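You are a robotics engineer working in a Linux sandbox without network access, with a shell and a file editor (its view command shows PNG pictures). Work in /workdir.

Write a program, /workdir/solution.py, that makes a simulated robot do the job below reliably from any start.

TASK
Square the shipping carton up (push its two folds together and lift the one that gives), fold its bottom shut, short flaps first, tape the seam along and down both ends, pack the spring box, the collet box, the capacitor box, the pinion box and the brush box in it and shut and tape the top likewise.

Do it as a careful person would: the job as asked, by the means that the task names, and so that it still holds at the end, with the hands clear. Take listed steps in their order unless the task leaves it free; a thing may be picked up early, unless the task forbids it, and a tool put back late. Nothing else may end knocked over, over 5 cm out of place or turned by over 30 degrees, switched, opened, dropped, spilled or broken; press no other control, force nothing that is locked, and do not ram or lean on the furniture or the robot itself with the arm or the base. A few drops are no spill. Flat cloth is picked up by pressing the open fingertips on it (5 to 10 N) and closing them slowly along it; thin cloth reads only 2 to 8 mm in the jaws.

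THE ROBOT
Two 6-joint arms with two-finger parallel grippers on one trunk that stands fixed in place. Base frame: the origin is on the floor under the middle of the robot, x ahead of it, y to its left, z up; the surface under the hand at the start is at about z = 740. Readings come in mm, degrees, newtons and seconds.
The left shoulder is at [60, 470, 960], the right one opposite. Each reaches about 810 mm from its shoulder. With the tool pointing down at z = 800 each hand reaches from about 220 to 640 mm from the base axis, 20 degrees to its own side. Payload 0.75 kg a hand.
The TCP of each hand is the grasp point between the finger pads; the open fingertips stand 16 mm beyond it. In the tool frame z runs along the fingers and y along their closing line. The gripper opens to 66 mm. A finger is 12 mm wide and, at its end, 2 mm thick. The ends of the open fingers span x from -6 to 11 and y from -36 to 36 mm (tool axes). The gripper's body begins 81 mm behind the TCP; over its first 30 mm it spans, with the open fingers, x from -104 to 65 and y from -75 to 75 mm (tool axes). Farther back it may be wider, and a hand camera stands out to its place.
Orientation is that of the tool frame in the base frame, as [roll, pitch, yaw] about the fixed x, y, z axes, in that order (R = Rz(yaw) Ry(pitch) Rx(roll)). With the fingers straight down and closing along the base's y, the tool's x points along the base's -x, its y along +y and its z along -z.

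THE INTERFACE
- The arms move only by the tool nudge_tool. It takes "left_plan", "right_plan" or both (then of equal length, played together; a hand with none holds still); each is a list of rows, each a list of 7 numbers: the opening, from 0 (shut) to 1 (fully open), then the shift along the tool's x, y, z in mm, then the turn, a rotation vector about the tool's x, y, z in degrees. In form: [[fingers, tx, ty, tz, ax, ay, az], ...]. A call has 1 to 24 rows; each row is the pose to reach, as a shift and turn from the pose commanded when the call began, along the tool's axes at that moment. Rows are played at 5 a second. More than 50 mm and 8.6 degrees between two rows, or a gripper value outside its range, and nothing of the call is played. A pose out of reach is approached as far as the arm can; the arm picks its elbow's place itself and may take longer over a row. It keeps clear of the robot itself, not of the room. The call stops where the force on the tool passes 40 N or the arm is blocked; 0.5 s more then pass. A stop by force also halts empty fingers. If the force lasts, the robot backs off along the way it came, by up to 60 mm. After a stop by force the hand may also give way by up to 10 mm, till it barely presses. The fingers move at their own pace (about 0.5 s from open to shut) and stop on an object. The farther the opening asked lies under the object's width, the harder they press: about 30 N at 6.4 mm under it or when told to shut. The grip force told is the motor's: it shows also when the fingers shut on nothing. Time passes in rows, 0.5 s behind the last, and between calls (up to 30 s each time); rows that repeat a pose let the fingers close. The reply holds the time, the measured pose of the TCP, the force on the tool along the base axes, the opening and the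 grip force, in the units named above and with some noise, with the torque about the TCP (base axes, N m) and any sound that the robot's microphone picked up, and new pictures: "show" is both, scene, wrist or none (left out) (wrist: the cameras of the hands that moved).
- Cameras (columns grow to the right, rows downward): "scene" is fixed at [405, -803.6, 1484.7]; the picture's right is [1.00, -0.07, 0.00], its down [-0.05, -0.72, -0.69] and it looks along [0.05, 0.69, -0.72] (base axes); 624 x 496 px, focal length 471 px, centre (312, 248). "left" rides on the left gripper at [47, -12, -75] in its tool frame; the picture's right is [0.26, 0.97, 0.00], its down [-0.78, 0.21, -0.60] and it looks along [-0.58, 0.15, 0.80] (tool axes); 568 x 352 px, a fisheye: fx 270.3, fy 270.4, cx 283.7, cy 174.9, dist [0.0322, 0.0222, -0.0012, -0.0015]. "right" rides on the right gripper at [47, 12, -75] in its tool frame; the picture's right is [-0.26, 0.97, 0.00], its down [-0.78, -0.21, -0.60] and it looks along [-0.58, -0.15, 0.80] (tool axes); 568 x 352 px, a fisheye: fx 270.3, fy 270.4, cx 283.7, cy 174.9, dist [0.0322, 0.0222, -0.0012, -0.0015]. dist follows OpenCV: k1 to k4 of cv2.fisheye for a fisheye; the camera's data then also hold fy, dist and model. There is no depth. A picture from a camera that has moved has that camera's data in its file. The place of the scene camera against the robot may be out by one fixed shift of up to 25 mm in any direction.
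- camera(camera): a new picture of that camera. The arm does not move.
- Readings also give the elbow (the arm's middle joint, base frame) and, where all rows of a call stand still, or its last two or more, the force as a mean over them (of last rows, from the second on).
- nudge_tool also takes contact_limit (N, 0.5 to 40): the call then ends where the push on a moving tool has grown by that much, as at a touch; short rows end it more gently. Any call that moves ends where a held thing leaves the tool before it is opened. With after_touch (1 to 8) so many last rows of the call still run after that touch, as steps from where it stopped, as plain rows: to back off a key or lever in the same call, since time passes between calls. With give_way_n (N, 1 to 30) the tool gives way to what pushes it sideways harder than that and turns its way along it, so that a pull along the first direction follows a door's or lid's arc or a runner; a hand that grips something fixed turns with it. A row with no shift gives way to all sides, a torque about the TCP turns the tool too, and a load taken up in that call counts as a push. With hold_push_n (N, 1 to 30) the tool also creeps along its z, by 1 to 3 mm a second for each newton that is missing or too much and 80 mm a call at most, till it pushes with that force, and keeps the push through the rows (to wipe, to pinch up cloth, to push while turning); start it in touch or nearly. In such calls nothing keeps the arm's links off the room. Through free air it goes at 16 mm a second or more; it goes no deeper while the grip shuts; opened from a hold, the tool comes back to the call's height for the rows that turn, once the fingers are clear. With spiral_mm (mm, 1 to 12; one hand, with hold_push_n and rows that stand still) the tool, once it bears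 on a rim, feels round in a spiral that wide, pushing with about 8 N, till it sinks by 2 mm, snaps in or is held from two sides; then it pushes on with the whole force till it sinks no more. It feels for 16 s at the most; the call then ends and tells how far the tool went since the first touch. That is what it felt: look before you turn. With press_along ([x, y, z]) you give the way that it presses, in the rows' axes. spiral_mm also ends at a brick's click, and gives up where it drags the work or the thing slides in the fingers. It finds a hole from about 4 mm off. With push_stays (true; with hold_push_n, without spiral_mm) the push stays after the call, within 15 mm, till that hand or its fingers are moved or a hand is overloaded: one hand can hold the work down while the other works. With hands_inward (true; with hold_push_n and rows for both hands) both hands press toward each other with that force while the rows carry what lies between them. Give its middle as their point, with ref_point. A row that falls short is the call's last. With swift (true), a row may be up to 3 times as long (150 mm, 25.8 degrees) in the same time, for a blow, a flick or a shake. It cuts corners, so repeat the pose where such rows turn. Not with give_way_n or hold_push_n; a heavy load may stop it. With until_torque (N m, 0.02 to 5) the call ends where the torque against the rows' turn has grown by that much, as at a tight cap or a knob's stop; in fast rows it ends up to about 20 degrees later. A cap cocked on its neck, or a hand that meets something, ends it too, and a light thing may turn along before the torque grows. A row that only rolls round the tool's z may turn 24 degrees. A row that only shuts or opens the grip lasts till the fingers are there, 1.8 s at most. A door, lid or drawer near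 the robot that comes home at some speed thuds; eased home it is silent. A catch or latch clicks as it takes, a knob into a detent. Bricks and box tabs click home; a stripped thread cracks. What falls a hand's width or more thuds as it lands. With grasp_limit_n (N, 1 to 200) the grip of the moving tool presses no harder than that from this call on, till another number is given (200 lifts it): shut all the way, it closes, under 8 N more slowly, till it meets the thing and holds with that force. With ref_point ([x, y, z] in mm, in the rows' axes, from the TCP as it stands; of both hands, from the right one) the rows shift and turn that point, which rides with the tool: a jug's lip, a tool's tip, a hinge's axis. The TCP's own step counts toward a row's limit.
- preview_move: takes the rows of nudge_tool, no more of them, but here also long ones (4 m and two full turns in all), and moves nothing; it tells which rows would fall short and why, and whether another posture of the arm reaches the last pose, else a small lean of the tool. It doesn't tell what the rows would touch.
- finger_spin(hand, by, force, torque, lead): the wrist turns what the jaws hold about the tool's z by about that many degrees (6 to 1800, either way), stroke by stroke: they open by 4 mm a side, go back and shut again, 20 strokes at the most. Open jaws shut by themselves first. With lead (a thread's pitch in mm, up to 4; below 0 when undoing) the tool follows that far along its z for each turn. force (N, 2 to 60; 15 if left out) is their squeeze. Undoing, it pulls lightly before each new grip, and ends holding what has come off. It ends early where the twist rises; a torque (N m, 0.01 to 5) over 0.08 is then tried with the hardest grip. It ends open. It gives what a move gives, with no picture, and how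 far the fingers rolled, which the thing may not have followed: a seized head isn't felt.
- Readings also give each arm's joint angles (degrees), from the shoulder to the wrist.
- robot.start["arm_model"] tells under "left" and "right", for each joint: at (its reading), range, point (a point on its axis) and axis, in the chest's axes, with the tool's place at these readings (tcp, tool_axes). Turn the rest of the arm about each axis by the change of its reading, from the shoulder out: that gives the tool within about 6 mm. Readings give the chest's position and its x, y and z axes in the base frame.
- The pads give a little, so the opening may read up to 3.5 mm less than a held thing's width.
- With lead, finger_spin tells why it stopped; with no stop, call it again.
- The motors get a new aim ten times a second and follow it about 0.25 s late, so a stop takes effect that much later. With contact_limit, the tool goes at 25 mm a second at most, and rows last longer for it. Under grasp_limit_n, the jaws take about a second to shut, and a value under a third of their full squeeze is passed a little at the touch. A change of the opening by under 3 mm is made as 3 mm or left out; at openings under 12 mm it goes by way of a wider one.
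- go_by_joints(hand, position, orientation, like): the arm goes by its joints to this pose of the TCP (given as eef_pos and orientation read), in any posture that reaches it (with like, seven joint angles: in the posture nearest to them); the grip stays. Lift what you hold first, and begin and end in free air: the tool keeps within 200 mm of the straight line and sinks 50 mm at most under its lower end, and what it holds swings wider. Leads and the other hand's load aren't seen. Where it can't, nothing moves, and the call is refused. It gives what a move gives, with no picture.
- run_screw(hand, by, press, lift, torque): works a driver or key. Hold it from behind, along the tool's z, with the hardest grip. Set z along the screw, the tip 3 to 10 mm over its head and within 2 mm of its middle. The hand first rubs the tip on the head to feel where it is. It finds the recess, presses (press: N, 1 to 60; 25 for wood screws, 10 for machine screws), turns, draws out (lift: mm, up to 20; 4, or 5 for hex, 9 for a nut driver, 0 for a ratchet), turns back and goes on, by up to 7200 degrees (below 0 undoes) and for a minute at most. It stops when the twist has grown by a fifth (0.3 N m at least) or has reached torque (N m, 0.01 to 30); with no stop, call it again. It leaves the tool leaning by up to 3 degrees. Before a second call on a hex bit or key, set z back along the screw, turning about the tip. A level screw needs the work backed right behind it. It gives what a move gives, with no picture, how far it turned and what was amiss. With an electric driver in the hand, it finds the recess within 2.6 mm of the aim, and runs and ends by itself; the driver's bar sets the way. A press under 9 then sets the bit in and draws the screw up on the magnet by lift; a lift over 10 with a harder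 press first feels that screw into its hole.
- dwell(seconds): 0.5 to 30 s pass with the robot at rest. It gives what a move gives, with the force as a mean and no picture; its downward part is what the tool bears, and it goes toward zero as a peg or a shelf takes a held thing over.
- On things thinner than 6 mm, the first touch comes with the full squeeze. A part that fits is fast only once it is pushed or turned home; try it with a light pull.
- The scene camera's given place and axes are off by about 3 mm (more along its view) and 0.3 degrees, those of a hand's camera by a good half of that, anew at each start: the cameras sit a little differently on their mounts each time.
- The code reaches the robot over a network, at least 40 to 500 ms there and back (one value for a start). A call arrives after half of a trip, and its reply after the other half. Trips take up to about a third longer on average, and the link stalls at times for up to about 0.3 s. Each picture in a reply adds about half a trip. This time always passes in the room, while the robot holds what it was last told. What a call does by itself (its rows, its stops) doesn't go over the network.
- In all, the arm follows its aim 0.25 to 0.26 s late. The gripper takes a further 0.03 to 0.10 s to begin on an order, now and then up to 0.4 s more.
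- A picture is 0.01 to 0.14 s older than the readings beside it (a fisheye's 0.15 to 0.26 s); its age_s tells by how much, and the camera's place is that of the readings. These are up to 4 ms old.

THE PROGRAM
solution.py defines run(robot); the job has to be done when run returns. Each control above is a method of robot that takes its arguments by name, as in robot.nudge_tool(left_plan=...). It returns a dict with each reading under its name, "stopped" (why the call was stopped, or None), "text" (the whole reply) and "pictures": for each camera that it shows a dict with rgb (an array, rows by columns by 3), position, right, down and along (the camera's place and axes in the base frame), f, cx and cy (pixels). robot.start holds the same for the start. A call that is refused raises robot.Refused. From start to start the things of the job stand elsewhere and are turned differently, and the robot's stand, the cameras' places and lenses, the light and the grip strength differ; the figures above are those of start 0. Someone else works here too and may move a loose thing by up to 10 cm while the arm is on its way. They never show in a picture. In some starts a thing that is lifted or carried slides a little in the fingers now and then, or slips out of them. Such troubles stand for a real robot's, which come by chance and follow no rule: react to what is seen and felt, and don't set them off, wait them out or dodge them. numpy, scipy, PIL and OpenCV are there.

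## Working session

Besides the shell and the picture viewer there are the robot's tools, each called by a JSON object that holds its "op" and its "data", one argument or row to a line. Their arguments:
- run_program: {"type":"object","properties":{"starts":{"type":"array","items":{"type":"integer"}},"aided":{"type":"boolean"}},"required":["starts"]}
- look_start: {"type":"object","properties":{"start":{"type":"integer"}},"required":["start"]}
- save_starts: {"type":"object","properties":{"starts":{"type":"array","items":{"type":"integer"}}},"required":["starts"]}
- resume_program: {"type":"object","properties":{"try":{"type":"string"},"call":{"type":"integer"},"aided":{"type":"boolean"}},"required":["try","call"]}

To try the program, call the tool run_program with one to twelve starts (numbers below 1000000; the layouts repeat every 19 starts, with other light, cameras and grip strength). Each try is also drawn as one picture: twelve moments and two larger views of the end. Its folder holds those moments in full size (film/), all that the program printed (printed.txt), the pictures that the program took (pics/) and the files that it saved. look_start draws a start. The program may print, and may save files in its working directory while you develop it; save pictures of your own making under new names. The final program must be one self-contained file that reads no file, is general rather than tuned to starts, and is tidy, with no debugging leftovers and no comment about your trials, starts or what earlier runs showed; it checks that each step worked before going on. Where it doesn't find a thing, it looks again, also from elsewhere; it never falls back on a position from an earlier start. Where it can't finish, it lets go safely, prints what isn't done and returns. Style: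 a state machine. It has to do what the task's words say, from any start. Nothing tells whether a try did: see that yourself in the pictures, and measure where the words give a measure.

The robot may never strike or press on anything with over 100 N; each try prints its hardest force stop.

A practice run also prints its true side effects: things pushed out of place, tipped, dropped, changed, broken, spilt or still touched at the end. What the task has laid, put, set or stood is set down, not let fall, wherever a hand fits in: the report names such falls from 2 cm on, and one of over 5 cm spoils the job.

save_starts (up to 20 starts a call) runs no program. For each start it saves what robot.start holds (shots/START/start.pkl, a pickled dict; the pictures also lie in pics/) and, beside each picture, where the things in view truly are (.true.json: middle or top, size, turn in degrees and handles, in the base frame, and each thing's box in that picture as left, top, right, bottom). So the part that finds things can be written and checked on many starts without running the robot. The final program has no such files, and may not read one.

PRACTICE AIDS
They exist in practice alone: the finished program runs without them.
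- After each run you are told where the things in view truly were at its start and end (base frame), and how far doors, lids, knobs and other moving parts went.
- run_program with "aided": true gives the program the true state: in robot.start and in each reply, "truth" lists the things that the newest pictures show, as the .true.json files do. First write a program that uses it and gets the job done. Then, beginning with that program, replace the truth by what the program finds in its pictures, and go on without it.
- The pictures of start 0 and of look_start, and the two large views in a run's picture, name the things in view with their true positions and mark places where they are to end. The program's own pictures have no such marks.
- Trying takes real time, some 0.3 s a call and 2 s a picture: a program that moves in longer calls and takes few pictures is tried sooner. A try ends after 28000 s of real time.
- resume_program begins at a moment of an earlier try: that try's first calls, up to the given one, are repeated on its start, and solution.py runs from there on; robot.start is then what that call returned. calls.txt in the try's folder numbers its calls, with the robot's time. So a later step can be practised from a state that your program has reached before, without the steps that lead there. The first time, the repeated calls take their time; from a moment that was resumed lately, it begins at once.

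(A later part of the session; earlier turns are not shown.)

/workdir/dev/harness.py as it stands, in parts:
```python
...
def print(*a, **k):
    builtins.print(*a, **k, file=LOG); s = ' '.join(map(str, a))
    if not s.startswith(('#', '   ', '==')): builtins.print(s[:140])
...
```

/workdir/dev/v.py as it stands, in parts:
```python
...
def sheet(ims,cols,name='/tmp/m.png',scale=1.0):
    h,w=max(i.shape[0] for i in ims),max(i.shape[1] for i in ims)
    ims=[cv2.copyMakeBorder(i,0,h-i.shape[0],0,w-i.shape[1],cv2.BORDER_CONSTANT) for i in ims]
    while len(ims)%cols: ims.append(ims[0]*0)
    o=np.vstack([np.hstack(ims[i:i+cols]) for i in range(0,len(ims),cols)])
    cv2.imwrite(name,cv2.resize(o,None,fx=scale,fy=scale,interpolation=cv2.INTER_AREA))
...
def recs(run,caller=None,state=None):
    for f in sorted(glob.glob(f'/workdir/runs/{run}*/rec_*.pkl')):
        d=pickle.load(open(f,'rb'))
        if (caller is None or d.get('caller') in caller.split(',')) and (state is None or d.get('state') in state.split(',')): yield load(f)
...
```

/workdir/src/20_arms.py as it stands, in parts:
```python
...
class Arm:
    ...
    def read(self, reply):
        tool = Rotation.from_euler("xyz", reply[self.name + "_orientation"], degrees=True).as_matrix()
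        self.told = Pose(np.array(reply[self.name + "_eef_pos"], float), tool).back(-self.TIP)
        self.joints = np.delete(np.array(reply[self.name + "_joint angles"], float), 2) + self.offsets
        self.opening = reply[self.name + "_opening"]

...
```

{"op": "run_program", "data": {
  "starts": [2037,2043,2044,2045,2046,2047,2048,2049,2050,2051,2052,2053],
  "aided": true
}}

```text
start 2037: the program ran to its end; ended at 2191 s after 855 calls; force stops 0; side effects: none; picture: runs/130_start2037/film.png
truly, at the start (base frame, mm): shipping carton middle [471.0, -193.0, 742.0], turned -95.0 degrees; spring box middle [531.0, 100.0, 753.0], turned -130.0 degrees; shipping carton inside top [429.0, -190.0, 818.0], turned -95.0 degrees; collet box middle [452.0, 56.0, 755.0], turned 92.0 degrees; capacitor box middle [357.0, 45.0, 756.0], turned 25.0 degrees; pinion box middle [302.0, -48.0, 758.0], turned 63.0 degrees; brush box middle [323.0, 176.0, 752.0], turned -115.0 degrees; shipping carton back bottom flap middle [373.0, -335.0, 751.0], turned to 0.0 degrees (shut 90.0, open 0.0); shipping carton front bottom flap middle [385.0, -186.0, 742.0], turned to 0.0 degrees (shut 90.0, open 0.0); shipping carton left bottom flap middle [392.0, -151.0, 748.0], turned to 0.0 degrees (shut 90.0, open 0.0); shipping carton right bottom flap middle [374.0, -371.0, 744.0], turned to -0.0 degrees (shut 90.0, open 0.0); shipping carton back wall middle [459.0, -342.0, 751.0], turned to 178.0 degrees (shut 90.0, open 0.0); shipping carton left wall middle [474.0, -158.0, 748.0], turned to 2.0 degrees (shut 90.0, open 0.0); shipping carton right wall middle [456.0, -378.0, 744.0], turned to 2.0 degrees (shut 90.0, open 0.0); shipping carton back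 top flap middle [545.0, -349.0, 751.0], turned to 0.0 degrees (shut 90.0, open 0.0); shipping carton left top flap middle [556.0, -165.0, 748.0], turned to 0.0 degrees (shut 90.0, open 0.0)
truly, at the end (base frame, mm): shipping carton middle [486.0, -95.0, 790.0], turned -41.0 degrees; shipping carton inside top [435.0, -152.0, 748.0], turned -41.0 degrees; red tape gun middle [466.0, -603.0, 769.0], turned 21.0 degrees
truly, parts that move: shipping carton back bottom flap turns from 90 (shut) to 0 (open) degrees: 0 at the start, -9.4 to 90.3 on the way, 90 at the end; shipping carton front bottom flap turns from 90 (shut) to 0 (open) degrees: 0 at the start, -1.5 to 90.3 on the way, 90 at the end; shipping carton left bottom flap turns from 90 (shut) to 0 (open) degrees: 0 at the start, -3.5 to 142.5 on the way, 89.7 at the end; shipping carton right bottom flap turns from 90 (shut) to 0 (open) degrees: -0 at the start, -3.4 to 145.5 on the way, 89.7 at the end; shipping carton back wall turns from 90 (shut) to 0 (open) degrees: 178 at the start, 45 to 178 on the way, 92.6 at the end; shipping carton left wall turns from 90 (shut) to 0 (open) degrees: 2 at the start, 2 to 135 on the way, 87.4 at the end; shipping carton right wall turns from 90 (shut) to 0 (open) degrees: 2 at the start, 2 to 135 on the way, 87.4 at the end; shipping carton back top flap turns from 90 (shut) to 0 (open) degrees: 0 at the start, -94.6 to 90.3 on the way, 90 at the end
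seek: a box is not in sight
The carton is packed, shut and taped.
end r=1349 cpu=71

start 2043: the program ran to its end; ended at 2117 s after 809 calls; force stops 0; side effects: none; picture: runs/130_start2043/film.png
truly, at the start (base frame, mm): spring box middle [365.0, 93.0, 753.0], turned -57.0 degrees; shipping carton inside top [429.0, -108.0, 818.0], turned -86.0 degrees; collet box middle [280.0, 202.0, 755.0], turned -97.0 degrees; capacitor box middle [365.0, 192.0, 756.0], turned -81.0 degrees; pinion box middle [465.0, 216.0, 758.0], turned 149.0 degrees; brush box middle [578.0, 66.0, 752.0], turned 164.0 degrees; shipping carton front bottom flap middle [385.0, -111.0, 742.0], turned to 0.0 degrees (shut 90.0, open 0.0); shipping carton left bottom flap middle [387.0, -76.0, 748.0], turned to 0.0 degrees (shut 90.0, open 0.0); shipping carton back bottom flap middle [395.0, -261.0, 751.0], turned to 0.0 degrees (shut 90.0, open 0.0); shipping carton right bottom flap middle [401.0, -296.0, 744.0], turned to -0.0 degrees (shut 90.0, open 0.0); shipping carton left wall middle [469.0, -71.0, 748.0], turned to 2.0 degrees (shut 90.0, open 0.0); shipping carton back wall middle [481.0, -255.0, 751.0], turned to 178.0 degrees (shut 90.0, open 0.0); shipping carton right wall middle [484.0, -290.0, 744.0], turned to 2.0 degrees (shut 90.0, open 0.0); shipping carton left top flap middle [551.0, -65.0, 748.0], turned to 0.0 degrees (shut 90.0, open 0.0); shipping carton front top flap middle [558.0, -100.0, 742.0], turned to 0.0 degrees (shut 90.0, open 0.0); shipping carton back top flap middle [567.0, -250.0, 751.0], turned to 0.0 degrees (shut 90.0, open 0.0)
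truly, at the end (base frame, mm): shipping carton middle [482.0, -107.0, 790.0], turned -42.0 degrees; shipping carton inside top [431.0, -165.0, 748.0], turned -42.0 degrees
truly, parts that move: shipping carton front bottom flap turns from 90 (shut) to 0 (open) degrees: 0 at the start, -1.7 to 90.3 on the way, 90 at the end; shipping carton left bottom flap turns from 90 (shut) to 0 (open) degrees: 0 at the start, -1.4 to 142.3 on the way, 89.7 at the end; shipping carton back bottom flap turns from 90 (shut) to 0 (open) degrees: 0 at the start, -8.4 to 90.3 on the way, 90 at the end; shipping carton right bottom flap turns from 90 (shut) to 0 (open) degrees: -0 at the start, -3.3 to 145.5 on the way, 89.7 at the end; shipping carton left wall turns from 90 (shut) to 0 (open) degrees: 2 at the start, 2 to 135 on the way, 87.9 at the end; shipping carton back wall turns from 90 (shut) to 0 (open) degrees: 178 at the start, 45 to 178 on the way, 92.1 at the end; shipping carton right wall turns from 90 (shut) to 0 (open) degrees: 2 at the start, 2 to 135 on the way, 87.9 at the end; shipping carton left top flap turns from 90 (shut) to 0 (open) degrees: 0 at the start, -1 to 142.5 on the way, 90 at the end
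The carton is packed, shut and taped.
end r=1317 cpu=71

start 2044: the program ran to its end; ended at 2486 s after 1010 calls; force stops 0; side effects: none; picture: runs/130_start2044/film.png
truly, at the start (base frame, mm): shipping carton middle [456.0, -153.0, 742.0], turned -71.0 degrees; spring box middle [329.0, 196.0, 753.0], turned 74.0 degrees; shipping carton inside top [417.0, -167.0, 818.0], turned -71.0 degrees; collet box middle [425.0, 69.0, 755.0], turned 102.0 degrees; capacitor box middle [542.0, 163.0, 756.0], turned -89.0 degrees; pinion box middle [513.0, 307.0, 758.0], turned 4.0 degrees; brush box middle [552.0, 78.0, 752.0], turned 154.0 degrees; shipping carton left bottom flap middle [367.0, -148.0, 748.0], turned to 0.0 degrees (shut 90.0, open 0.0); shipping carton front bottom flap middle [375.0, -182.0, 742.0], turned to 0.0 degrees (shut 90.0, open 0.0); shipping carton left wall middle [445.0, -120.0, 748.0], turned to 2.0 degrees (shut 90.0, open 0.0); shipping carton back bottom flap middle [425.0, -324.0, 751.0], turned to 0.0 degrees (shut 90.0, open 0.0); shipping carton left top flap middle [522.0, -93.0, 748.0], turned to 0.0 degrees (shut 90.0, open 0.0); shipping carton back wall middle [506.0, -295.0, 751.0], turned to 178.0 degrees (shut 90.0, open 0.0); shipping carton front top flap middle [538.0, -125.0, 742.0], turned to 0.0 degrees (shut 90.0, open 0.0); shipping carton right bottom flap middle [440.0, -355.0, 744.0], turned to -0.0 degrees (shut 90.0, open 0.0); shipping carton right wall middle [518.0, -328.0, 744.0], turned to 2.0 degrees (shut 90.0, open 0.0)
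truly, at the end (base frame, mm): shipping carton middle [520.0, -115.0, 790.0], turned -46.0 degrees; shipping carton inside top [465.0, -168.0, 748.0], turned -46.0 degrees
truly, parts that move: shipping carton left bottom flap turns from 90 (shut) to 0 (open) degrees: 0 at the start, -1.5 to 143.3 on the way, 89.7 at the end; shipping carton front bottom flap turns from 90 (shut) to 0 (open) degrees: 0 at the start, -0.7 to 90.3 on the way, 90 at the end; shipping carton left wall turns from 90 (shut) to 0 (open) degrees: 2 at the start, 2 to 135 on the way, 87.5 at the end; shipping carton back bottom flap turns from 90 (shut) to 0 (open) degrees: 0 at the start, -10 to 90.3 on the way, 90 at the end; shipping carton left top flap turns from 90 (shut) to 0 (open) degrees: 0 at the start, -1.1 to 142.5 on the way, 90 at the end; shipping carton back wall turns from 90 (shut) to 0 (open) degrees: 178 at the start, 45 to 178 on the way, 92.5 at the end; shipping carton front top flap turns from 90 (shut) to 0 (open) degrees: 0 at the start, -101.6 to 90.3 on the way, 90.3 at the end; shipping carton right bottom flap turns from 90 (shut) to 0 (open) degrees: -0 at the start, -2.6 to 143.1 on the way, 89.7 at the end
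!! 137 left hand out of reach, approached as far as the arm can: row 1 (row 1: the arm can't take that pose from this posture; short by 0.0 
pack: the fingers have missed the capacitor box
pack: the fingers have missed the capacitor box
!! 564 right hand out of reach, approached as far as the arm can: row 1 (row 1: the arm can't take that pose from this posture; short by 0.0
seek: a box is not in sight
pack: the capacitor box is not as it was
pack: the carton is not as it was
The carton is packed, shut and taped.
end r=1576 cpu=82

start 2045: the program ran to its end; ended at 489 s after 183 calls; force stops 0; side effects: none; picture: runs/130_start2045/film.png
truly, at the start (base frame, mm): shipping carton middle [449.0, -268.0, 742.0], turned -82.0 degrees; spring box middle [457.0, 69.0, 753.0], turned 81.0 degrees; shipping carton inside top [407.0, -275.0, 818.0], turned -82.0 degrees; collet box middle [375.0, 127.0, 755.0], turned -21.0 degrees; capacitor box middle [316.0, 30.0, 756.0], turned 90.0 degrees; pinion box middle [400.0, -22.0, 758.0], turned 121.0 degrees; brush box middle [567.0, -12.0, 752.0], turned 170.0 degrees; shipping carton back bottom flap middle [385.0, -429.0, 751.0], turned to 0.0 degrees (shut 90.0, open 0.0); shipping carton back wall middle [470.0, -417.0, 751.0], turned to 178.0 degrees (shut 90.0, open 0.0); shipping carton front bottom flap middle [363.0, -281.0, 742.0], turned to 0.0 degrees (shut 90.0, open 0.0); shipping carton left bottom flap middle [362.0, -246.0, 748.0], turned to 0.0 degrees (shut 90.0, open 0.0); shipping carton left wall middle [444.0, -234.0, 748.0], turned to 2.0 degrees (shut 90.0, open 0.0); shipping carton back top flap middle [556.0, -404.0, 751.0], turned to 0.0 degrees (shut 90.0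, open 0.0); shipping carton front top flap middle [534.0, -256.0, 742.0], turned to 0.0 degrees (shut 90.0, open 0.0); shipping carton left top flap middle [525.0, -222.0, 748.0], turned to 0.0 degrees (shut 90.0, open 0.0)
truly, at the end (base frame, mm): shipping carton middle [449.0, -268.0, 742.0], turned -82.0 degrees; spring box middle [457.0, 69.0, 753.0], turned 81.0 degrees; shipping carton inside top [407.0, -275.0, 818.0], turned -82.0 degrees; collet box middle [375.0, 127.0, 755.0], turned -21.0 degrees; capacitor box middle [316.0, 30.0, 756.0], turned 90.0 degrees; pinion box middle [400.0, -22.0, 758.0], turned 121.0 degrees; brush box middle [567.0, -12.0, 752.0], turned 170.0 degrees; shipping carton back bottom flap middle [385.0, -429.0, 751.0], turned to 0.0 degrees (shut 90.0, open 0.0); shipping carton back wall middle [470.0, -417.0, 751.0], turned to 178.0 degrees (shut 90.0, open 0.0)
truly, parts that move: shipping carton back bottom flap turns from 90 (shut) to 0 (open) degrees: 0 at the start, 0 to 0 on the way, 0 at the end; shipping carton back wall turns from 90 (shut) to 0 (open) degrees: 178 at the start, 178 to 178 on the way, 178 at the end; shipping carton front bottom flap turns from 90 (shut) to 0 (open) degrees: 0 at the start, 0 to 0 on the way, 0 at the end; shipping carton left bottom flap turns from 90 (shut) to 0 (open) degrees: 0 at the start, 0 to 0 on the way, 0 at the end; shipping carton left wall turns from 90 (shut) to 0 (open) degrees: 2 at the start, 2 to 2 on the way, 2 at the end; shipping carton back top flap turns from 90 (shut) to 0 (open) degrees: 0 at the start, 0 to 0 on the way, 0 at the end; shipping carton front top flap turns from 90 (shut) to 0 (open) degrees: 0 at the start, 0 to 0 on the way, 0 at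 the end; shipping carton left top flap turns from 90 (shut) to 0 (open) degrees: 0 at the start, 0 to 0 on the way, 0 at the end
survey: the hand cameras do not show the carton well
survey: the hand cameras do not show the carton well
survey: the hand cameras do not show the carton well
survey: the hand cameras do not show the carton well
survey: the hand cameras do not show the carton well
Giving up at 'survey': the bottom is not shut and taped; the spring box is not packed; the collet box is not packed; the capacitor box is no
end r=283 cpu=13

start 2046: the program ran to its end; ended at 2428 s after 876 calls; force stops 0; side effects: none; picture: runs/130_start2046/film.png
truly, at the start (base frame, mm): shipping carton middle [468.0, -157.0, 742.0], turned -81.0 degrees; spring box middle [299.0, 15.0, 753.0], turned -166.0 degrees; shipping carton inside top [426.0, -164.0, 818.0], turned -81.0 degrees; collet box middle [334.0, 137.0, 755.0], turned 130.0 degrees; capacitor box middle [383.0, 19.0, 756.0], turned -81.0 degrees; pinion box middle [474.0, 189.0, 758.0], turned -179.0 degrees; brush box middle [493.0, 88.0, 752.0], turned -100.0 degrees; shipping carton back bottom flap middle [406.0, -319.0, 751.0], turned to 0.0 degrees (shut 90.0, open 0.0); shipping carton back wall middle [491.0, -305.0, 751.0], turned to 178.0 degrees (shut 90.0, open 0.0); shipping carton front bottom flap middle [382.0, -171.0, 742.0], turned to 0.0 degrees (shut 90.0, open 0.0); shipping carton left bottom flap middle [381.0, -135.0, 748.0], turned to 0.0 degrees (shut 90.0, open 0.0); shipping carton back top flap middle [576.0, -292.0, 751.0], turned to 0.0 degrees (shut 90.0, open 0.0); shipping carton left wall middle [462.0, -122.0, 748.0], turned to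 2.0 degrees (shut 90.0, open 0.0); shipping carton front top flap middle [553.0, -144.0, 742.0], turned to 0.0 degrees (shut 90.0, open 0.0); shipping carton left top flap middle [544.0, -110.0, 748.0], turned to 0.0 degrees (shut 90.0, open 0.0); red tape gun middle [552.0, -537.0, 769.0], turned 14.0 degrees
truly, at the end (base frame, mm): shipping carton middle [501.0, -109.0, 790.0], turned -45.0 degrees; shipping carton inside top [446.0, -163.0, 748.0], turned -45.0 degrees
truly, parts that move: shipping carton back bottom flap turns from 90 (shut) to 0 (open) degrees: 0 at the start, -6.5 to 90.4 on the way, 90 at the end; shipping carton back wall turns from 90 (shut) to 0 (open) degrees: 178 at the start, 45 to 178 on the way, 92.2 at the end; shipping carton front bottom flap turns from 90 (shut) to 0 (open) degrees: 0 at the start, -1.5 to 90.3 on the way, 90 at the end; shipping carton left bottom flap turns from 90 (shut) to 0 (open) degrees: 0 at the start, -1.6 to 142.9 on the way, 89.7 at the end; shipping carton back top flap turns from 90 (shut) to 0 (open) degrees: 0 at the start, -100.4 to 90.3 on the way, 90 at the end; shipping carton left wall turns from 90 (shut) to 0 (open) degrees: 2 at the start, 2 to 135 on the way, 87.8 at the end; shipping carton front top flap turns from 90 (shut) to 0 (open) degrees: 0 at the start, -88.1 to 90.3 on the way, 90.3 at the end; shipping carton left top flap turns from 90 (shut) to 0 (open) degrees: 0 at the start, -2.1 to 142.4 on the way, 90 at the end
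clear: the fingers have missed the brush box
The carton is packed, shut and taped.
end r=1430 cpu=72

start 2047: the program ran to its end; ended at 2035 s after 856 calls; force stops 0; side effects: none; picture: runs/130_start2047/film.png
truly, at the start (base frame, mm): spring box middle [302.0, 197.0, 753.0], turned 113.0 degrees; shipping carton inside top [420.0, -36.0, 818.0], turned -97.0 degrees; collet box middle [303.0, 300.0, 755.0], turned -41.0 degrees; capacitor box middle [405.0, 155.0, 756.0], turned -81.0 degrees; pinion box middle [529.0, 182.0, 758.0], turned 48.0 degrees; brush box middle [299.0, 96.0, 752.0], turned 173.0 degrees; shipping carton back bottom flap middle [359.0, -180.0, 751.0], turned to 0.0 degrees (shut 90.0, open 0.0); shipping carton front bottom flap middle [376.0, -31.0, 742.0], turned to 0.0 degrees (shut 90.0, open 0.0); shipping carton left bottom flap middle [384.0, 3.0, 748.0], turned to 0.0 degrees (shut 90.0, open 0.0); shipping carton back wall middle [444.0, -190.0, 751.0], turned to 178.0 degrees (shut 90.0, open 0.0); shipping carton left wall middle [466.0, -6.0, 748.0], turned to 2.0 degrees (shut 90.0, open 0.0); shipping carton back top flap middle [530.0, -200.0, 751.0], turned to 0.0 degrees (shut 90.0, open 0.0); shipping carton front top flap middle [547.0, -51.0, 742.0], turned to 0.0 degrees (shut 90.0, open 0.0); shipping carton left top flap middle [548.0, -16.0, 748.0], turned to 0.0 degrees (shut 90.0, open 0.0)
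truly, at the end (base frame, mm): shipping carton middle [482.0, -107.0, 790.0], turned -44.0 degrees; shipping carton inside top [429.0, -163.0, 748.0], turned -44.0 degrees
truly, parts that move: shipping carton back bottom flap turns from 90 (shut) to 0 (open) degrees: 0 at the start, -4.8 to 90.3 on the way, 90 at the end; shipping carton front bottom flap turns from 90 (shut) to 0 (open) degrees: 0 at the start, -1.6 to 90.3 on the way, 90 at the end; shipping carton left bottom flap turns from 90 (shut) to 0 (open) degrees: 0 at the start, -1.2 to 143 on the way, 89.7 at the end; shipping carton back wall turns from 90 (shut) to 0 (open) degrees: 178 at the start, 45 to 178 on the way, 92.4 at the end; shipping carton left wall turns from 90 (shut) to 0 (open) degrees: 2 at the start, 2 to 135 on the way, 87.6 at the end; shipping carton back top flap turns from 90 (shut) to 0 (open) degrees: 0 at the start, -93.8 to 90.2 on the way, 89.9 at the end; shipping carton front top flap turns from 90 (shut) to 0 (open) degrees: 0 at the start, -110.5 to 90.4 on the way, 90.3 at the end; shipping carton left top flap turns from 90 (shut) to 0 (open) degrees: 0 at the start, 0 to 142.5 on the way, 90 at the end
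!! STOP 575 stopped in row 7 (right hand): the held thing left the tool; the commanded pose is now the measured one
pack: stopped in row 7 (right hand): the held thing left the tool; the commanded pose is now the measured one
The carton is packed, shut and taped.
end r=1273 cpu=75

start 2048: the program ran to its end; ended at 2156 s after 884 calls; force stops 0; side effects: none; picture: runs/130_start2048/film.png
truly, at the start (base frame, mm): shipping carton middle [468.0, -144.0, 742.0], turned -75.0 degrees; spring box middle [331.0, 90.0, 753.0], turned 2.0 degrees; shipping carton inside top [428.0, -155.0, 818.0], turned -75.0 degrees; collet box middle [566.0, 96.0, 755.0], turned 117.0 degrees; capacitor box middle [478.0, 195.0, 756.0], turned -23.0 degrees; pinion box middle [328.0, 183.0, 758.0], turned -26.0 degrees; brush box middle [438.0, 68.0, 752.0], turned 55.0 degrees; shipping carton left bottom flap middle [380.0, -131.0, 748.0], turned to 0.0 degrees (shut 90.0, open 0.0); shipping carton front bottom flap middle [385.0, -166.0, 742.0], turned to 0.0 degrees (shut 90.0, open 0.0); shipping carton left wall middle [459.0, -110.0, 748.0], turned to 2.0 degrees (shut 90.0, open 0.0); shipping carton back bottom flap middle [424.0, -311.0, 751.0], turned to 0.0 degrees (shut 90.0, open 0.0); shipping carton back wall middle [507.0, -288.0, 751.0], turned to 178.0 degrees (shut 90.0, open 0.0); shipping carton right bottom flap middle [437.0, -344.0, 744.0], turned to -0.0 degrees (shut 90.0, open 0.0); shipping carton left top flap middle [539.0, -88.0, 748.0], turned to 0.0 degrees (shut 90.0, open 0.0); shipping carton front top flap middle [552.0, -121.0, 742.0], turned to 0.0 degrees (shut 90.0, open 0.0); shipping carton right wall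 middle [517.0, -322.0, 744.0], turned to 2.0 degrees (shut 90.0, open 0.0)
truly, at the end (base frame, mm): shipping carton middle [503.0, -110.0, 790.0], turned -46.0 degrees; shipping carton inside top [448.0, -164.0, 748.0], turned -46.0 degrees
truly, parts that move: shipping carton left bottom flap turns from 90 (shut) to 0 (open) degrees: 0 at the start, -3.3 to 143.1 on the way, 89.7 at the end; shipping carton front bottom flap turns from 90 (shut) to 0 (open) degrees: 0 at the start, -1.7 to 90.3 on the way, 90 at the end; shipping carton left wall turns from 90 (shut) to 0 (open) degrees: 2 at the start, 2 to 135 on the way, 87.5 at the end; shipping carton back bottom flap turns from 90 (shut) to 0 (open) degrees: 0 at the start, -10.7 to 90.4 on the way, 90 at the end; shipping carton back wall turns from 90 (shut) to 0 (open) degrees: 178 at the start, 45 to 178 on the way, 92.5 at the end; shipping carton right bottom flap turns from 90 (shut) to 0 (open) degrees: -0 at the start, -4.3 to 145.7 on the way, 89.7 at the end; shipping carton left top flap turns from 90 (shut) to 0 (open) degrees: 0 at the start, -0.7 to 142.5 on the way, 90 at the end; shipping carton front top flap turns from 90 (shut) to 0 (open) degrees: 0 at the start, -99.5 to 90.4 on the way, 90.3 at the end
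clear: the fingers have missed the brush box
!! 160 left hand out of reach, approached as far as the arm can: row 1 (row 1: the arm can't take that pose from this posture; short by 0.0 
!! STOP 338 stopped in row 11 (right hand): the held thing left the tool; the commanded pose is now the measured one
put_gun: stopped in row 11 (right hand): the held thing left the tool; the commanded pose is now the measured one
The carton is packed, shut and taped.
end r=1361 cpu=77

start 2049: the program ran to its end; ended at 1938 s after 861 calls; force stops 0; side effects: none; picture: runs/130_start2049/film.png
truly, at the start (base frame, mm): shipping carton middle [496.0, -186.0, 742.0], turned -73.0 degrees; spring box middle [493.0, 232.0, 753.0], turned -134.0 degrees; shipping carton inside top [456.0, -198.0, 818.0], turned -73.0 degrees; collet box middle [298.0, 104.0, 755.0], turned 137.0 degrees; capacitor box middle [464.0, 4.0, 756.0], turned 71.0 degrees; pinion box middle [289.0, 194.0, 758.0], turned 21.0 degrees; brush box middle [348.0, -7.0, 752.0], turned -83.0 degrees; shipping carton left bottom flap middle [407.0, -177.0, 748.0], turned to 0.0 degrees (shut 90.0, open 0.0); shipping carton front bottom flap middle [414.0, -211.0, 742.0], turned to 0.0 degrees (shut 90.0, open 0.0); shipping carton left wall middle [486.0, -152.0, 748.0], turned to 2.0 degrees (shut 90.0, open 0.0); shipping carton back bottom flap middle [458.0, -354.0, 751.0], turned to 0.0 degrees (shut 90.0, open 0.0); shipping carton left top flap middle [565.0, -128.0, 748.0], turned to 0.0 degrees (shut 90.0, open 0.0); shipping carton front top flap middle [579.0, -160.0, 742.0], turned to 0.0 degrees (shut 90.0, open 0.0); shipping carton back wall middle [541.0, -329.0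, 751.0], turned to 178.0 degrees (shut 90.0, open 0.0); shipping carton right bottom flap middle [472.0, -387.0, 744.0], turned to -0.0 degrees (shut 90.0, open 0.0); shipping carton right wall middle [551.0, -363.0, 744.0], turned to 2.0 degrees (shut 90.0, open 0.0)
truly, at the end (base frame, mm): shipping carton middle [492.0, -101.0, 790.0], turned -44.0 degrees; shipping carton inside top [439.0, -157.0, 748.0], turned -44.0 degrees
truly, parts that move: shipping carton left bottom flap turns from 90 (shut) to 0 (open) degrees: 0 at the start, -0.6 to 145.7 on the way, 89.7 at the end; shipping carton front bottom flap turns from 90 (shut) to 0 (open) degrees: 0 at the start, -2.1 to 90.3 on the way, 90 at the end; shipping carton left wall turns from 90 (shut) to 0 (open) degrees: 2 at the start, 2 to 133.2 on the way, 87.5 at the end; shipping carton back bottom flap turns from 90 (shut) to 0 (open) degrees: 0 at the start, -9.7 to 90.3 on the way, 90 at the end; shipping carton left top flap turns from 90 (shut) to 0 (open) degrees: 0 at the start, -3.3 to 142.5 on the way, 90 at the end; shipping carton front top flap turns from 90 (shut) to 0 (open) degrees: 0 at the start, -111.5 to 90.3 on the way, 90.3 at the end; shipping carton back wall turns from 90 (shut) to 0 (open) degrees: 178 at the start, 46.8 to 178 on the way, 92.5 at the end; shipping carton right bottom flap turns from 90 (shut) to 0 (open) degrees: -0 at the start, -0 to 146.3 on the way, 89.7 at the end
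The carton is packed, shut and taped.
end r=1239 cpu=81

start 2050: the program ran to its end; ended at 1986 s after 847 calls; force stops 0; side effects: none; picture: runs/130_start2050/film.png
truly, at the start (base frame, mm): shipping carton middle [362.0, -101.0, 742.0], turned -66.0 degrees; spring box middle [317.0, 106.0, 753.0], turned -157.0 degrees; shipping carton inside top [323.0, -118.0, 818.0], turned -66.0 degrees; collet box middle [554.0, 73.0, 755.0], turned -72.0 degrees; capacitor box middle [430.0, 112.0, 756.0], turned -74.0 degrees; pinion box middle [512.0, 170.0, 758.0], turned 71.0 degrees; brush box middle [421.0, 228.0, 752.0], turned 12.0 degrees; shipping carton back wall middle [423.0, -238.0, 751.0], turned to 178.0 degrees (shut 90.0, open 0.0); shipping carton back bottom flap middle [344.0, -273.0, 751.0], turned to 0.0 degrees (shut 90.0, open 0.0); shipping carton right wall middle [437.0, -270.0, 744.0], turned to 2.0 degrees (shut 90.0, open 0.0); shipping carton right bottom flap middle [362.0, -304.0, 744.0], turned to -0.0 degrees (shut 90.0, open 0.0); shipping carton front bottom flap middle [283.0, -136.0, 742.0], turned to 0.0 degrees (shut 90.0, open 0.0); shipping carton back top flap middle [501.0, -203.0, 751.0], turned to 0.0 degrees (shut 90.0, open 0.0); shipping carton left wall middle [347.0, -69.0, 748.0], turned to 2.0 degrees (shut 90.0, open 0.0); shipping carton left bottom flap middle [272.0, -103.0, 748.0], turned to 0.0 degrees (shut 90.0, open 0.0); shipping carton right top flap middle [512.0, -237.0, 744.0], turned to -0.0 degrees (shut 90.0, open 0.0)
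truly, at the end (base frame, mm): shipping carton middle [498.0, -106.0, 790.0], turned -46.0 degrees; shipping carton inside top [442.0, -159.0, 748.0], turned -46.0 degrees
truly, parts that move: shipping carton back wall turns from 90 (shut) to 0 (open) degrees: 178 at the start, 45 to 178 on the way, 92.6 at the end; shipping carton back bottom flap turns from 90 (shut) to 0 (open) degrees: 0 at the start, -10.3 to 90.3 on the way, 90 at the end; shipping carton right wall turns from 90 (shut) to 0 (open) degrees: 2 at the start, 2 to 135 on the way, 87.4 at the end; shipping carton right bottom flap turns from 90 (shut) to 0 (open) degrees: -0 at the start, -3.5 to 144.3 on the way, 89.7 at the end; shipping carton front bottom flap turns from 90 (shut) to 0 (open) degrees: 0 at the start, -0.2 to 90.3 on the way, 90 at the end; shipping carton back top flap turns from 90 (shut) to 0 (open) degrees: 0 at the start, -96.3 to 90.3 on the way, 90 at the end; shipping carton left wall turns from 90 (shut) to 0 (open) degrees: 2 at the start, 2 to 135 on the way, 87.4 at the end; shipping carton left bottom flap turns from 90 (shut) to 0 (open) degrees: 0 at the start, -1.3 to 145 on the way, 89.7 at the end
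clear: the fingers have missed the collet box
The carton is packed, shut and taped.
end r=1289 cpu=72

start 2051: the program ran to its end; ended at 1950 s after 828 calls; force stops 0; side effects: none; picture: runs/130_start2051/film.png
truly, at the start (base frame, mm): shipping carton middle [463.0, -45.0, 742.0], turned -90.0 degrees; spring box middle [440.0, 269.0, 753.0], turned -82.0 degrees; shipping carton inside top [421.0, -45.0, 818.0], turned -90.0 degrees; collet box middle [370.0, 283.0, 755.0], turned -106.0 degrees; capacitor box middle [462.0, 148.0, 756.0], turned -169.0 degrees; pinion box middle [515.0, 281.0, 758.0], turned -7.0 degrees; brush box middle [593.0, 277.0, 752.0], turned 98.0 degrees; shipping carton back bottom flap middle [376.0, -194.0, 751.0], turned to 0.0 degrees (shut 90.0, open 0.0); shipping carton front bottom flap middle [377.0, -44.0, 742.0], turned to 0.0 degrees (shut 90.0, open 0.0); shipping carton left bottom flap middle [381.0, -9.0, 748.0], turned to 0.0 degrees (shut 90.0, open 0.0); shipping carton right bottom flap middle [380.0, -229.0, 744.0], turned to -0.0 degrees (shut 90.0, open 0.0); shipping carton back wall middle [462.0, -195.0, 751.0], turned to 178.0 degrees (shut 90.0, open 0.0); shipping carton left wall middle [463.0, -10.0, 748.0], turned to 2.0 degrees (shut 90.0, open 0.0); shipping carton right wall middle [462.0, -230.0, 744.0], turned to 2.0 degrees (shut 90.0, open 0.0); shipping carton back top flap middle [549.0, -195.0, 751.0], turned to 0.0 degrees (shut 90.0, open 0.0); shipping carton front top flap middle [550.0, -45.0, 742.0], turned to 0.0 degrees (shut 90.0, open 0.0)
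truly, at the end (base frame, mm): shipping carton middle [502.0, -95.0, 790.0], turned -42.0 degrees; shipping carton inside top [451.0, -152.0, 748.0], turned -42.0 degrees
truly, parts that move: shipping carton back bottom flap turns from 90 (shut) to 0 (open) degrees: 0 at the start, -7.2 to 90.4 on the way, 90 at the end; shipping carton front bottom flap turns from 90 (shut) to 0 (open) degrees: 0 at the start, -2.3 to 90.3 on the way, 90 at the end; shipping carton left bottom flap turns from 90 (shut) to 0 (open) degrees: 0 at the start, -2.7 to 140.9 on the way, 89.7 at the end; shipping carton right bottom flap turns from 90 (shut) to 0 (open) degrees: -0 at the start, -4.2 to 143.4 on the way, 89.8 at the end; shipping carton back wall turns from 90 (shut) to 0 (open) degrees: 178 at the start, 45 to 178 on the way, 92.1 at the end; shipping carton left wall turns from 90 (shut) to 0 (open) degrees: 2 at the start, 2 to 135 on the way, 87.9 at the end; shipping carton right wall turns from 90 (shut) to 0 (open) degrees: 2 at the start, 2 to 135 on the way, 87.9 at the end; shipping carton back top flap turns from 90 (shut) to 0 (open) degrees: 0 at the start, -99.8 to 90.3 on the way, 90.1 at the end
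The carton is packed, shut and taped.
end r=1211 cpu=74

start 2052: the program ran to its end; ended at 2135 s after 888 calls; force stops 0; side effects: none; picture: runs/130_start2052/film.png
truly, at the start (base frame, mm): shipping carton middle [422.0, -254.0, 742.0], turned -56.0 degrees; spring box middle [583.0, 19.0, 753.0], turned 175.0 degrees; shipping carton inside top [387.0, -278.0, 818.0], turned -56.0 degrees; collet box middle [509.0, 152.0, 755.0], turned 123.0 degrees; capacitor box middle [377.0, 64.0, 756.0], turned 170.0 degrees; pinion box middle [358.0, 172.0, 758.0], turned -117.0 degrees; brush box middle [491.0, -15.0, 752.0], turned 129.0 degrees; shipping carton back wall middle [505.0, -379.0, 751.0], turned to 178.0 degrees (shut 90.0, open 0.0); shipping carton back bottom flap middle [433.0, -427.0, 751.0], turned to 0.0 degrees (shut 90.0, open 0.0); shipping carton right wall middle [524.0, -408.0, 744.0], turned to 2.0 degrees (shut 90.0, open 0.0); shipping carton right bottom flap middle [456.0, -454.0, 744.0], turned to -0.0 degrees (shut 90.0, open 0.0); shipping carton back top flap middle [577.0, -331.0, 751.0], turned to 0.0 degrees (shut 90.0, open 0.0); shipping carton front bottom flap middle [350.0, -302.0, 742.0], turned to 0.0 degrees (shut 90.0, open 0.0); shipping carton left wall middle [402.0, -225.0, 748.0], turned to 2.0 degrees (shut 90.0, open 0.0); shipping carton right top flap middle [593.0, -362.0, 744.0], turned to -0.0 degrees (shut 90.0, open 0.0); shipping carton left bottom flap middle [334.0, -271.0, 748.0], turned to 0.0 degrees (shut 90.0, open 0.0)
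truly, at the end (base frame, mm): shipping carton middle [499.0, -104.0, 790.0], turned -40.0 degrees; shipping carton inside top [449.0, -163.0, 748.0], turned -40.0 degrees
truly, parts that move: shipping carton back wall turns from 90 (shut) to 0 (open) degrees: 178 at the start, 45 to 178 on the way, 92.1 at the end; shipping carton back bottom flap turns from 90 (shut) to 0 (open) degrees: 0 at the start, -6.4 to 90.5 on the way, 90 at the end; shipping carton right wall turns from 90 (shut) to 0 (open) degrees: 2 at the start, 2 to 135 on the way, 87.9 at the end; shipping carton right bottom flap turns from 90 (shut) to 0 (open) degrees: -0 at the start, -0 to 141.9 on the way, 89.7 at the end; shipping carton back top flap turns from 90 (shut) to 0 (open) degrees: 0 at the start, -99.5 to 90.3 on the way, 90.1 at the end; shipping carton front bottom flap turns from 90 (shut) to 0 (open) degrees: 0 at the start, -3.1 to 90.3 on the way, 90 at the end; shipping carton left wall turns from 90 (shut) to 0 (open) degrees: 2 at the start, 2 to 135 on the way, 87.9 at the end; shipping carton right top flap turns from 90 (shut) to 0 (open) degrees: -0 at the start, -0 to 145.1 on the way, 90 at the end
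pack: the fingers have missed the spring box
The carton is packed, shut and taped.
end r=1292 cpu=70

start 2053: the program ran to its end; ended at 2045 s after 829 calls; force stops 0; side effects: none; picture: runs/130_start2053/film.png
truly, at the start (base frame, mm): shipping carton middle [499.0, -151.0, 742.0], turned -73.0 degrees; spring box middle [354.0, 261.0, 753.0], turned -102.0 degrees; shipping carton inside top [458.0, -163.0, 818.0], turned -73.0 degrees; collet box middle [385.0, 162.0, 755.0], turned -50.0 degrees; capacitor box middle [387.0, 47.0, 756.0], turned 134.0 degrees; pinion box middle [475.0, 183.0, 758.0], turned 106.0 degrees; brush box middle [551.0, 96.0, 752.0], turned -33.0 degrees; shipping carton left bottom flap middle [410.0, -141.0, 748.0], turned to 0.0 degrees (shut 90.0, open 0.0); shipping carton front bottom flap middle [416.0, -176.0, 742.0], turned to 0.0 degrees (shut 90.0, open 0.0); shipping carton left wall middle [489.0, -117.0, 748.0], turned to 2.0 degrees (shut 90.0, open 0.0); shipping carton back bottom flap middle [458.0, -319.0, 751.0], turned to 0.0 degrees (shut 90.0, open 0.0); shipping carton right bottom flap middle [472.0, -352.0, 744.0], turned to -0.0 degrees (shut 90.0, open 0.0); shipping carton left top flap middle [568.0, -94.0, 748.0], turned to 0.0 degrees (shut 90.0, open 0.0); shipping carton back wall middle [541.0, -295.0, 751.0], turned to 178.0 degrees (shut 90.0, open 0.0); shipping carton front top flap middle [581.0, -127.0, 742.0], turned to 0.0 degrees (shut 90.0, open 0.0); shipping carton right wall middle [551.0, -329.0, 744.0], turned to 2.0 degrees (shut 90.0, open 0.0)
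truly, at the end (base frame, mm): shipping carton middle [495.0, -103.0, 790.0], turned -42.0 degrees; shipping carton inside top [444.0, -161.0, 748.0], turned -42.0 degrees
truly, parts that move: shipping carton left bottom flap turns from 90 (shut) to 0 (open) degrees: 0 at the start, -0.6 to 143 on the way, 89.7 at the end; shipping carton front bottom flap turns from 90 (shut) to 0 (open) degrees: 0 at the start, 0 to 90.3 on the way, 90 at the end; shipping carton left wall turns from 90 (shut) to 0 (open) degrees: 2 at the start, 2 to 135 on the way, 88.2 at the end; shipping carton back bottom flap turns from 90 (shut) to 0 (open) degrees: 0 at the start, -7.5 to 90.3 on the way, 90 at the end; shipping carton right bottom flap turns from 90 (shut) to 0 (open) degrees: -0 at the start, -4.8 to 145.3 on the way, 89.7 at the end; shipping carton left top flap turns from 90 (shut) to 0 (open) degrees: 0 at the start, -2.9 to 142.5 on the way, 90 at the end; shipping carton back wall turns from 90 (shut) to 0 (open) degrees: 178 at the start, 45 to 178 on the way, 91.8 at the end; shipping carton front top flap turns from 90 (shut) to 0 (open) degrees: 0 at the start, -89.8 to 90.3 on the way, 90.3 at the end
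The carton is packed, shut and taped.
end r=1241 cpu=69
```

```bash
cd /workdir; cut -c1-200 runs/130_start2045/log.txt | head -20; sed -n '/def balance/,/def locate/p' src/30_vision.py; sed -n '/def calibrate/,/def free_places/p' src/30_vision.py; cat > /tmp/t.py <<'E'
exec(open('/workdir/dev/v.py').read())
ims=[]
for r in list(recs('130_start2045'))[:12]:
    for v in r.views: ims.append(np.ascontiguousarray(v.rgb[:,:,::-1])[:352,:568] if v.rgb.shape[0]==352 else cv2.resize(np.ascontiguousarray(v.rgb[:,:,::-1]),(443,352)))
print(len(ims)); sheet(ims[:12],4,scale=0.62)
E
python /tmp/t.py
```

```text
== #0 t=0 r=0 survey
   locate 0.98 d[ 6 17  0] y-0 w0 b0/0/0/0  C[ 460 -343  747] y-82 t0 w2 b0/0/0/0 
   locate 0.98 d[ 6 17  0] y-0 w0 b0/0/0/0  C[ 460 -343  747] y-82 t0 w2 b0/0/0/0 
survey: the hand cameras do not show the carton well
== #38 t=100 r=58 survey
   locate car 0.98 at [ 466. -326.  747.] ? 
   locate 0.98 d[ 6 17  0] y-0 w0 b0/0/0/0  C[ 460 -343  747] y-82 t0 w2 b0/0/0/0 
survey: the hand cameras do not show the carton well
== #74 t=196 r=115 survey
   locate car 0.98 at [ 466. -326.  747.] ? 
   locate 0.98 d[ 6 17  0] y0 w0 b0/0/0/0  C[ 460 -343  747] y-82 t0 w2 b0/0/0/0 
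survey: the hand cameras do not show the carton well
== #110 t=298 r=174 survey
   locate car 0.98 at [ 466. -326.  747.] ? 
   locate 0.98 d[ 6 17  0] y0 w0 b0/0/0/0  C[ 460 -343  747] y-82 t0 w2 b0/0/0/0 
survey: the hand cameras do not show the carton well
== #145 t=390 r=228 survey
   locate 0.98 d[ 6 17 -1] y-0 w-1 b0/0/0/0  C[ 460 -342  748] y-81 t3 w3 b0/0/0/0 
   locate 0.98 d[ 6 17  0] y0 w0 b0/0/0/0  C[ 460 -343  747] y-82 t0 w2 b0/0/0/0 
survey: the hand cameras do not show the carton well
    def balance(self, views, covers):
        """Learns the table's colour as one camera shows it; the table is less yellow than a carton on it."""
        chroma = np.vstack([view.table_chroma(covers) for view in views])
        if len(chroma) > 100:
            yellow = chroma @ [-0.5, 1]
            self.table[views[0].name] = np.median(chroma[yellow <= np.percentile(yellow, 80 if covers else 55)], 0)
        for view in views:
            view.table, view.tints = self.table[view.name], {}

    def refine(self, views, kind, guess, covers=(), reaches=(14, 10, 7, 5, 3, 3)):
        """Fits a thing that rests on the table, starting from a guess; gives it and its support."""
        spread, free = [25, 25, 12], []
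        if kind == "carton" and guess.shear > 10:
            free = [flap for flap in range(4) if guess.bends[flap] != 90]
            spread += [0.7 if 90 in guess.bends else 12] + [4 if guess.lying else 15] * len(free)

        def make(x):
            thing = slid(guess, x)
            if len(x) > 3:
                bends = np.array(guess.bends)
                bends[free] += x[4:]
                thing = Carton(thing.pose, guess.shear + x[3], tuple(bends))
                thing = thing.settled() if thing.lying else thing
            return thing

        starts = [view.x for view in views]
        thing = fit(views, kind, make, spread, reaches, covers)
        share = support(views, kind, thing, covers)
        for view, start in zip(views, starts):
            view.adjust(start)
        return thing, share

    def locate(self, views, kind, guess, covers=(), radius=130, turns=range(-40, 41, 10)):
    def calibrate(self, scene, carton, shots):
        """Finds the errors of the scene camera and of the arms from views of the flat carton: {arm: [(joints, view)]}."""
        scene.spread = np.array([0.1, 0.1, 12, 0.15, 0.15, 0.05])
        carton = fit([scene], "carton", partial(slid, carton), [25, 25, 12], (7, 5, 3, 3))
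        for arm, taken in shots.items():
            self.balance([view for _, view in taken], carton.blocks())
        shots = {arm: [shot for shot in taken if self.register(shot[1], carton)] for arm, taken in shots.items()}
        if min(len(taken) for taken in shots.values()) < 4:
            raise Setback("the hand cameras do not show the carton well")
        spread = np.r_[12, 12, np.tile([1, 0.7, 0.8, 2.5, 2.5, 3, 4, 4, 3], 2)]

        def misses(x):
            rows = [x / spread]
            for (arm, taken), errors in zip(shots.items(), x[2:].reshape(2, 9)):
                for joints, view in taken:
                    camera = (arm.forward(joints + errors[:6]) + errors[6:]) @ arm.forward(joints).inverse() @ view.given
                    error = camera @ view.pose.inverse()
                    rows += [(error.at(carton.pose.p) - carton.pose.p - [x[0], x[1], 0]) / 1.5, to_vector(error.R) / 0.5]
            return np.concatenate(rows)

        x = optimize.least_squares(misses, np.zeros(len(spread)), loss="soft_l1", f_scale=2).x
        for arm, errors in zip(shots, x[2:].reshape(2, 9)):
            arm.calibrate(errors[:6], errors[6:])
        shift = np.r_[x[:2], 0]
        self.scene_correction = (scene.pose + shift) @ scene.given.inverse() @ self.scene_correction
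        return carton.moved(carton.pose + shift)

    def held_gun(self, views, hold, covers):
        """The hand's pose in the frame of the gun that it holds, and the support for it."""
        hand, starts, results = self.arms["right"].pose, [view.x for view in views], []
        for pivot in (0, 14, -14, 28):
            def make(x):
                return Gun(hand @ Pose(x[:3], from_vector(x[3:] + pivot * Y)) @ hold.inverse())

            gun = fit(views, "gun", make, [6, 0.5, 6, 0.3, 10, 0.3], (20, 14, 10, 7, 5, 3, 3), covers)
            results.append((gun.pose.inverse() @ hand, support(views, "gun", gun, covers)))
            for view, start in zip(views, starts):
                view.adjust(start)
            if results[-1][1] > self.PLAIN:
                break
        return max(results, key=lambda result: result[1])
12
```

View /tmp/m.png

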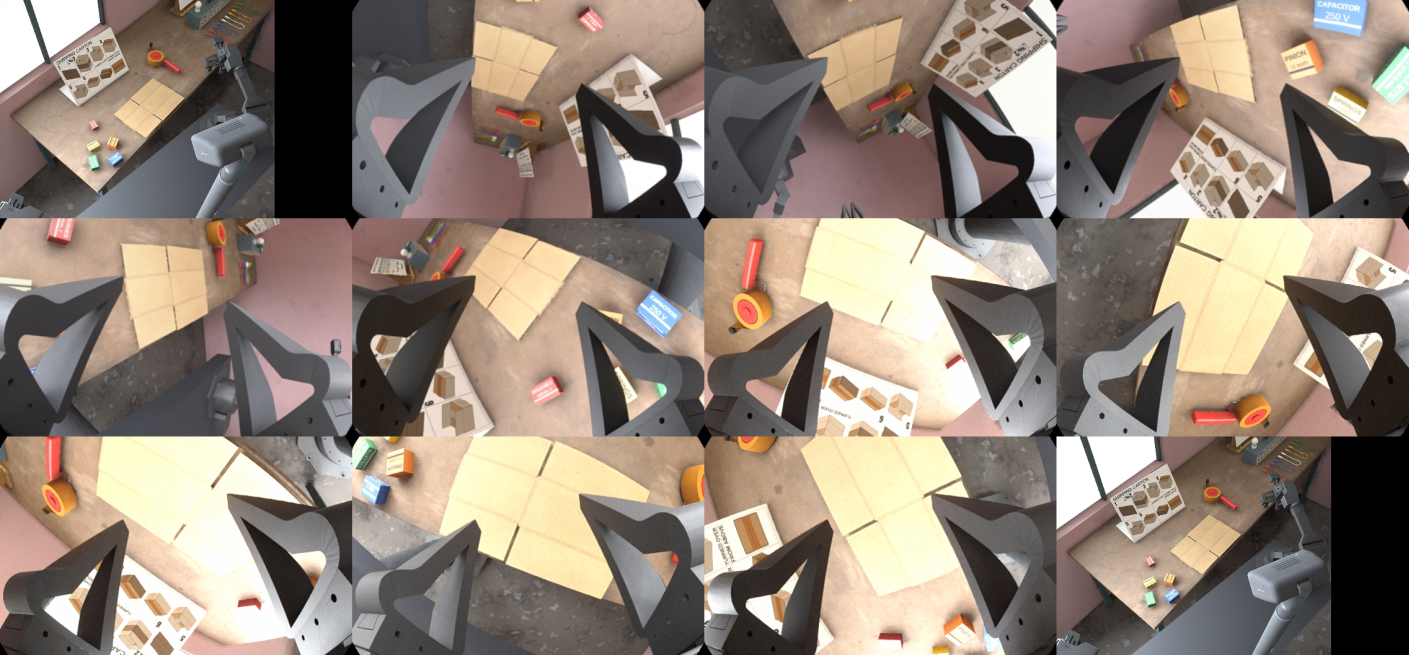

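```bash
cd /workdir; sed -n '/def register/,/def calibrate/p' src/30_vision.py; sed -n '/^class View/,/def tint/p' src/30_vision.py | grep -v '^$' | head -90; ls dev
```

```text
    def register(self, view, carton):
        """Finds a hand camera's pose from the carton that it shows."""
        view.spread = np.repeat([15, 4.0], 3)
        for right, down in itertools.product((0, 5, -5), repeat=2):
            view.adjust(np.r_[0, 0, 0, view.given.R @ [right, down, 0]])
            fit([view], "carton", lambda x: carton, [], (32, 28, 20, 14, 10, 7, 5, 3, 3))
            if support([view], "carton", carton) > self.PLAIN:
                return True
        return False

    def calibrate(self, scene, carton, shots):
class View:
    """A picture, its camera, and the maps of colour that tell the things apart.
    The camera lies off its given pose by a shift and a turn `x`, which are known to within `spread`.
    """
    HUES = {"brush": (6, 0.22), "pinion": (45, 0.33), "spring": (84, 0.24), "collet": (146, 0.1), "capacitor": (232, 0.1),
            "handle": (6, 0.22), "tape": (62, 0.42)}
    FINGER = np.array([[8, -1, 2], [8, 5, 2], [31, -1, -58], [31, 26, -58], [33, -1, -80], [33, 38, -80]], float)
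    def __init__(self, name, picture, correction, arms):
        self.name = name
        given = Pose(np.array(picture["position"], float), axes(picture["along"], np.array(picture["right"], float)))
        self.pose = self.given = correction @ given
        self.x, self.spread = np.zeros(6), np.repeat((0.7, 0.07) if name == "scene" else (1.5, 0.35), 3)
        self.focal = np.array([picture["f"], picture.get("fy", picture["f"])], float)
        self.centre = np.array([picture["cx"], picture["cy"]], float) - 0.5
        self.warp = None if picture.get("dist") is None else np.r_[1, picture["dist"]][::-1]
        rgb = np.asarray(picture["rgb"], np.float32)
        self.size = np.array(rgb.shape[1::-1])
        red, green, blue = np.log(cv2.GaussianBlur(rgb, (0, 0), 0.7) + 12).transpose(2, 0, 1)
        self.light, self.chroma = (red + green + blue) / 3, np.dstack([red - green, green - blue])
        self.clear = self.unhidden(arms)
        self.table, self.tints = np.array([0.18, 0.15]), {}
    def make(self, x):
        return Pose(self.given.p + x[:3], from_vector(x[3:]) @ self.given.R)
    def adjust(self, x):
        self.x, self.pose = x, self.make(x)
    def project(self, points, pose=None):
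        local = (pose or self.pose).local(points)
        if self.warp is None:
            return self.centre + self.focal * local[..., :2] / np.maximum(local[..., 2:], 1)
        radius = np.hypot(local[..., :1], local[..., 1:2]) + 1e-9
        angle = np.arctan2(radius, local[..., 2:])
        return self.centre + self.focal * local[..., :2] / radius * angle * np.polyval(self.warp, np.minimum(angle, 1.5) ** 2)
    def rays(self, pixels):
        flat = (pixels - self.centre) / self.focal
        radius = np.hypot(flat[:, :1], flat[:, 1:]) + 1e-9
        angle = np.arctan(radius)
        for _ in range(0 if self.warp is None else 5):
            angle = radius / np.polyval(self.warp, np.minimum(angle, 1.5) ** 2)
        return np.hstack([flat / radius * np.sin(angle), np.cos(angle)]) @ self.pose.R.T
    def unhidden(self, arms):
        """1 where no part of the robot is in the picture."""
        clear = np.ones(self.size[::-1], np.float32)
        for arm in arms:
            if arm.name == self.name:
                for side in (1, -1):
                    corners = (self.FINGER + Y * arm.opening / 2) * [1, side, 1]
                    corners = arm.pose.at(np.vstack([corners, corners * [-1, 1, 1]]))
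                    points = np.linspace(corners[:, None], corners, 6).reshape(-1, 3)
                    cv2.fillConvexPoly(clear, cv2.convexHull(self.project(points).astype(np.int32)), 0)
                continue
            for *place, radius in arm.balls(arm.joints, laden=False):
                if self.pose.local(place)[2] > radius:
                    pixel = self.project(place)
                    cv2.circle(clear, pixel.astype(int), int(self.focal[0] * (radius + 6) / self.pose.local(place)[2]), 0, -1)
        return clear
    def at(self, image, pixels, beyond=cv2.BORDER_REPLICATE):
        pixels = np.asarray(pixels, np.float32)
        return cv2.remap(image, pixels.reshape(-1, *pixels.shape[-2:]), None, cv2.INTER_LINEAR,
                         borderMode=beyond).reshape(pixels.shape[:-1] + image.shape[2:])
    def shows(self, pixels):
        return self.at(self.clear, pixels, cv2.BORDER_CONSTANT) > 0.99
    def table_chroma(self, covers):
        """The chroma at places on the table that look bare."""
        points = np.array(list(itertools.product(range(380, 620, 10), range(-600, 330, 10), [TABLE])))
        pixels = self.project(points)
        bare = self.shows(pixels)
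        if covers:
            bare &= cast([Block(block.pose, block.half + 15) for block in covers], self.pose.p, self.rays(pixels))[0] > 1e5
        chroma = self.at(self.chroma, pixels)[bare]
        return chroma[(chroma.min(1) > 0.06) & (chroma.max(1) < 0.45)]
    def tint(self, kind):
__pycache__
an1.py
an10.py
an11.py
an2.py
an3.py
an4.py
an5.py
an6.py
an7.py
an8.py
an9.py
build.py
chk_carton.py
crop.py
dry.py
dry2.py
ed.py
ends.py
exp.py
exp_drop.py
flats.json
flow.py
harness.py
heard.py
held.py
held2.py
lateral.py
lib.py
mont.py
ortho.py
part.py
states.sh
tables.json
tapes.py
v.py
verify.py
vis.py
```

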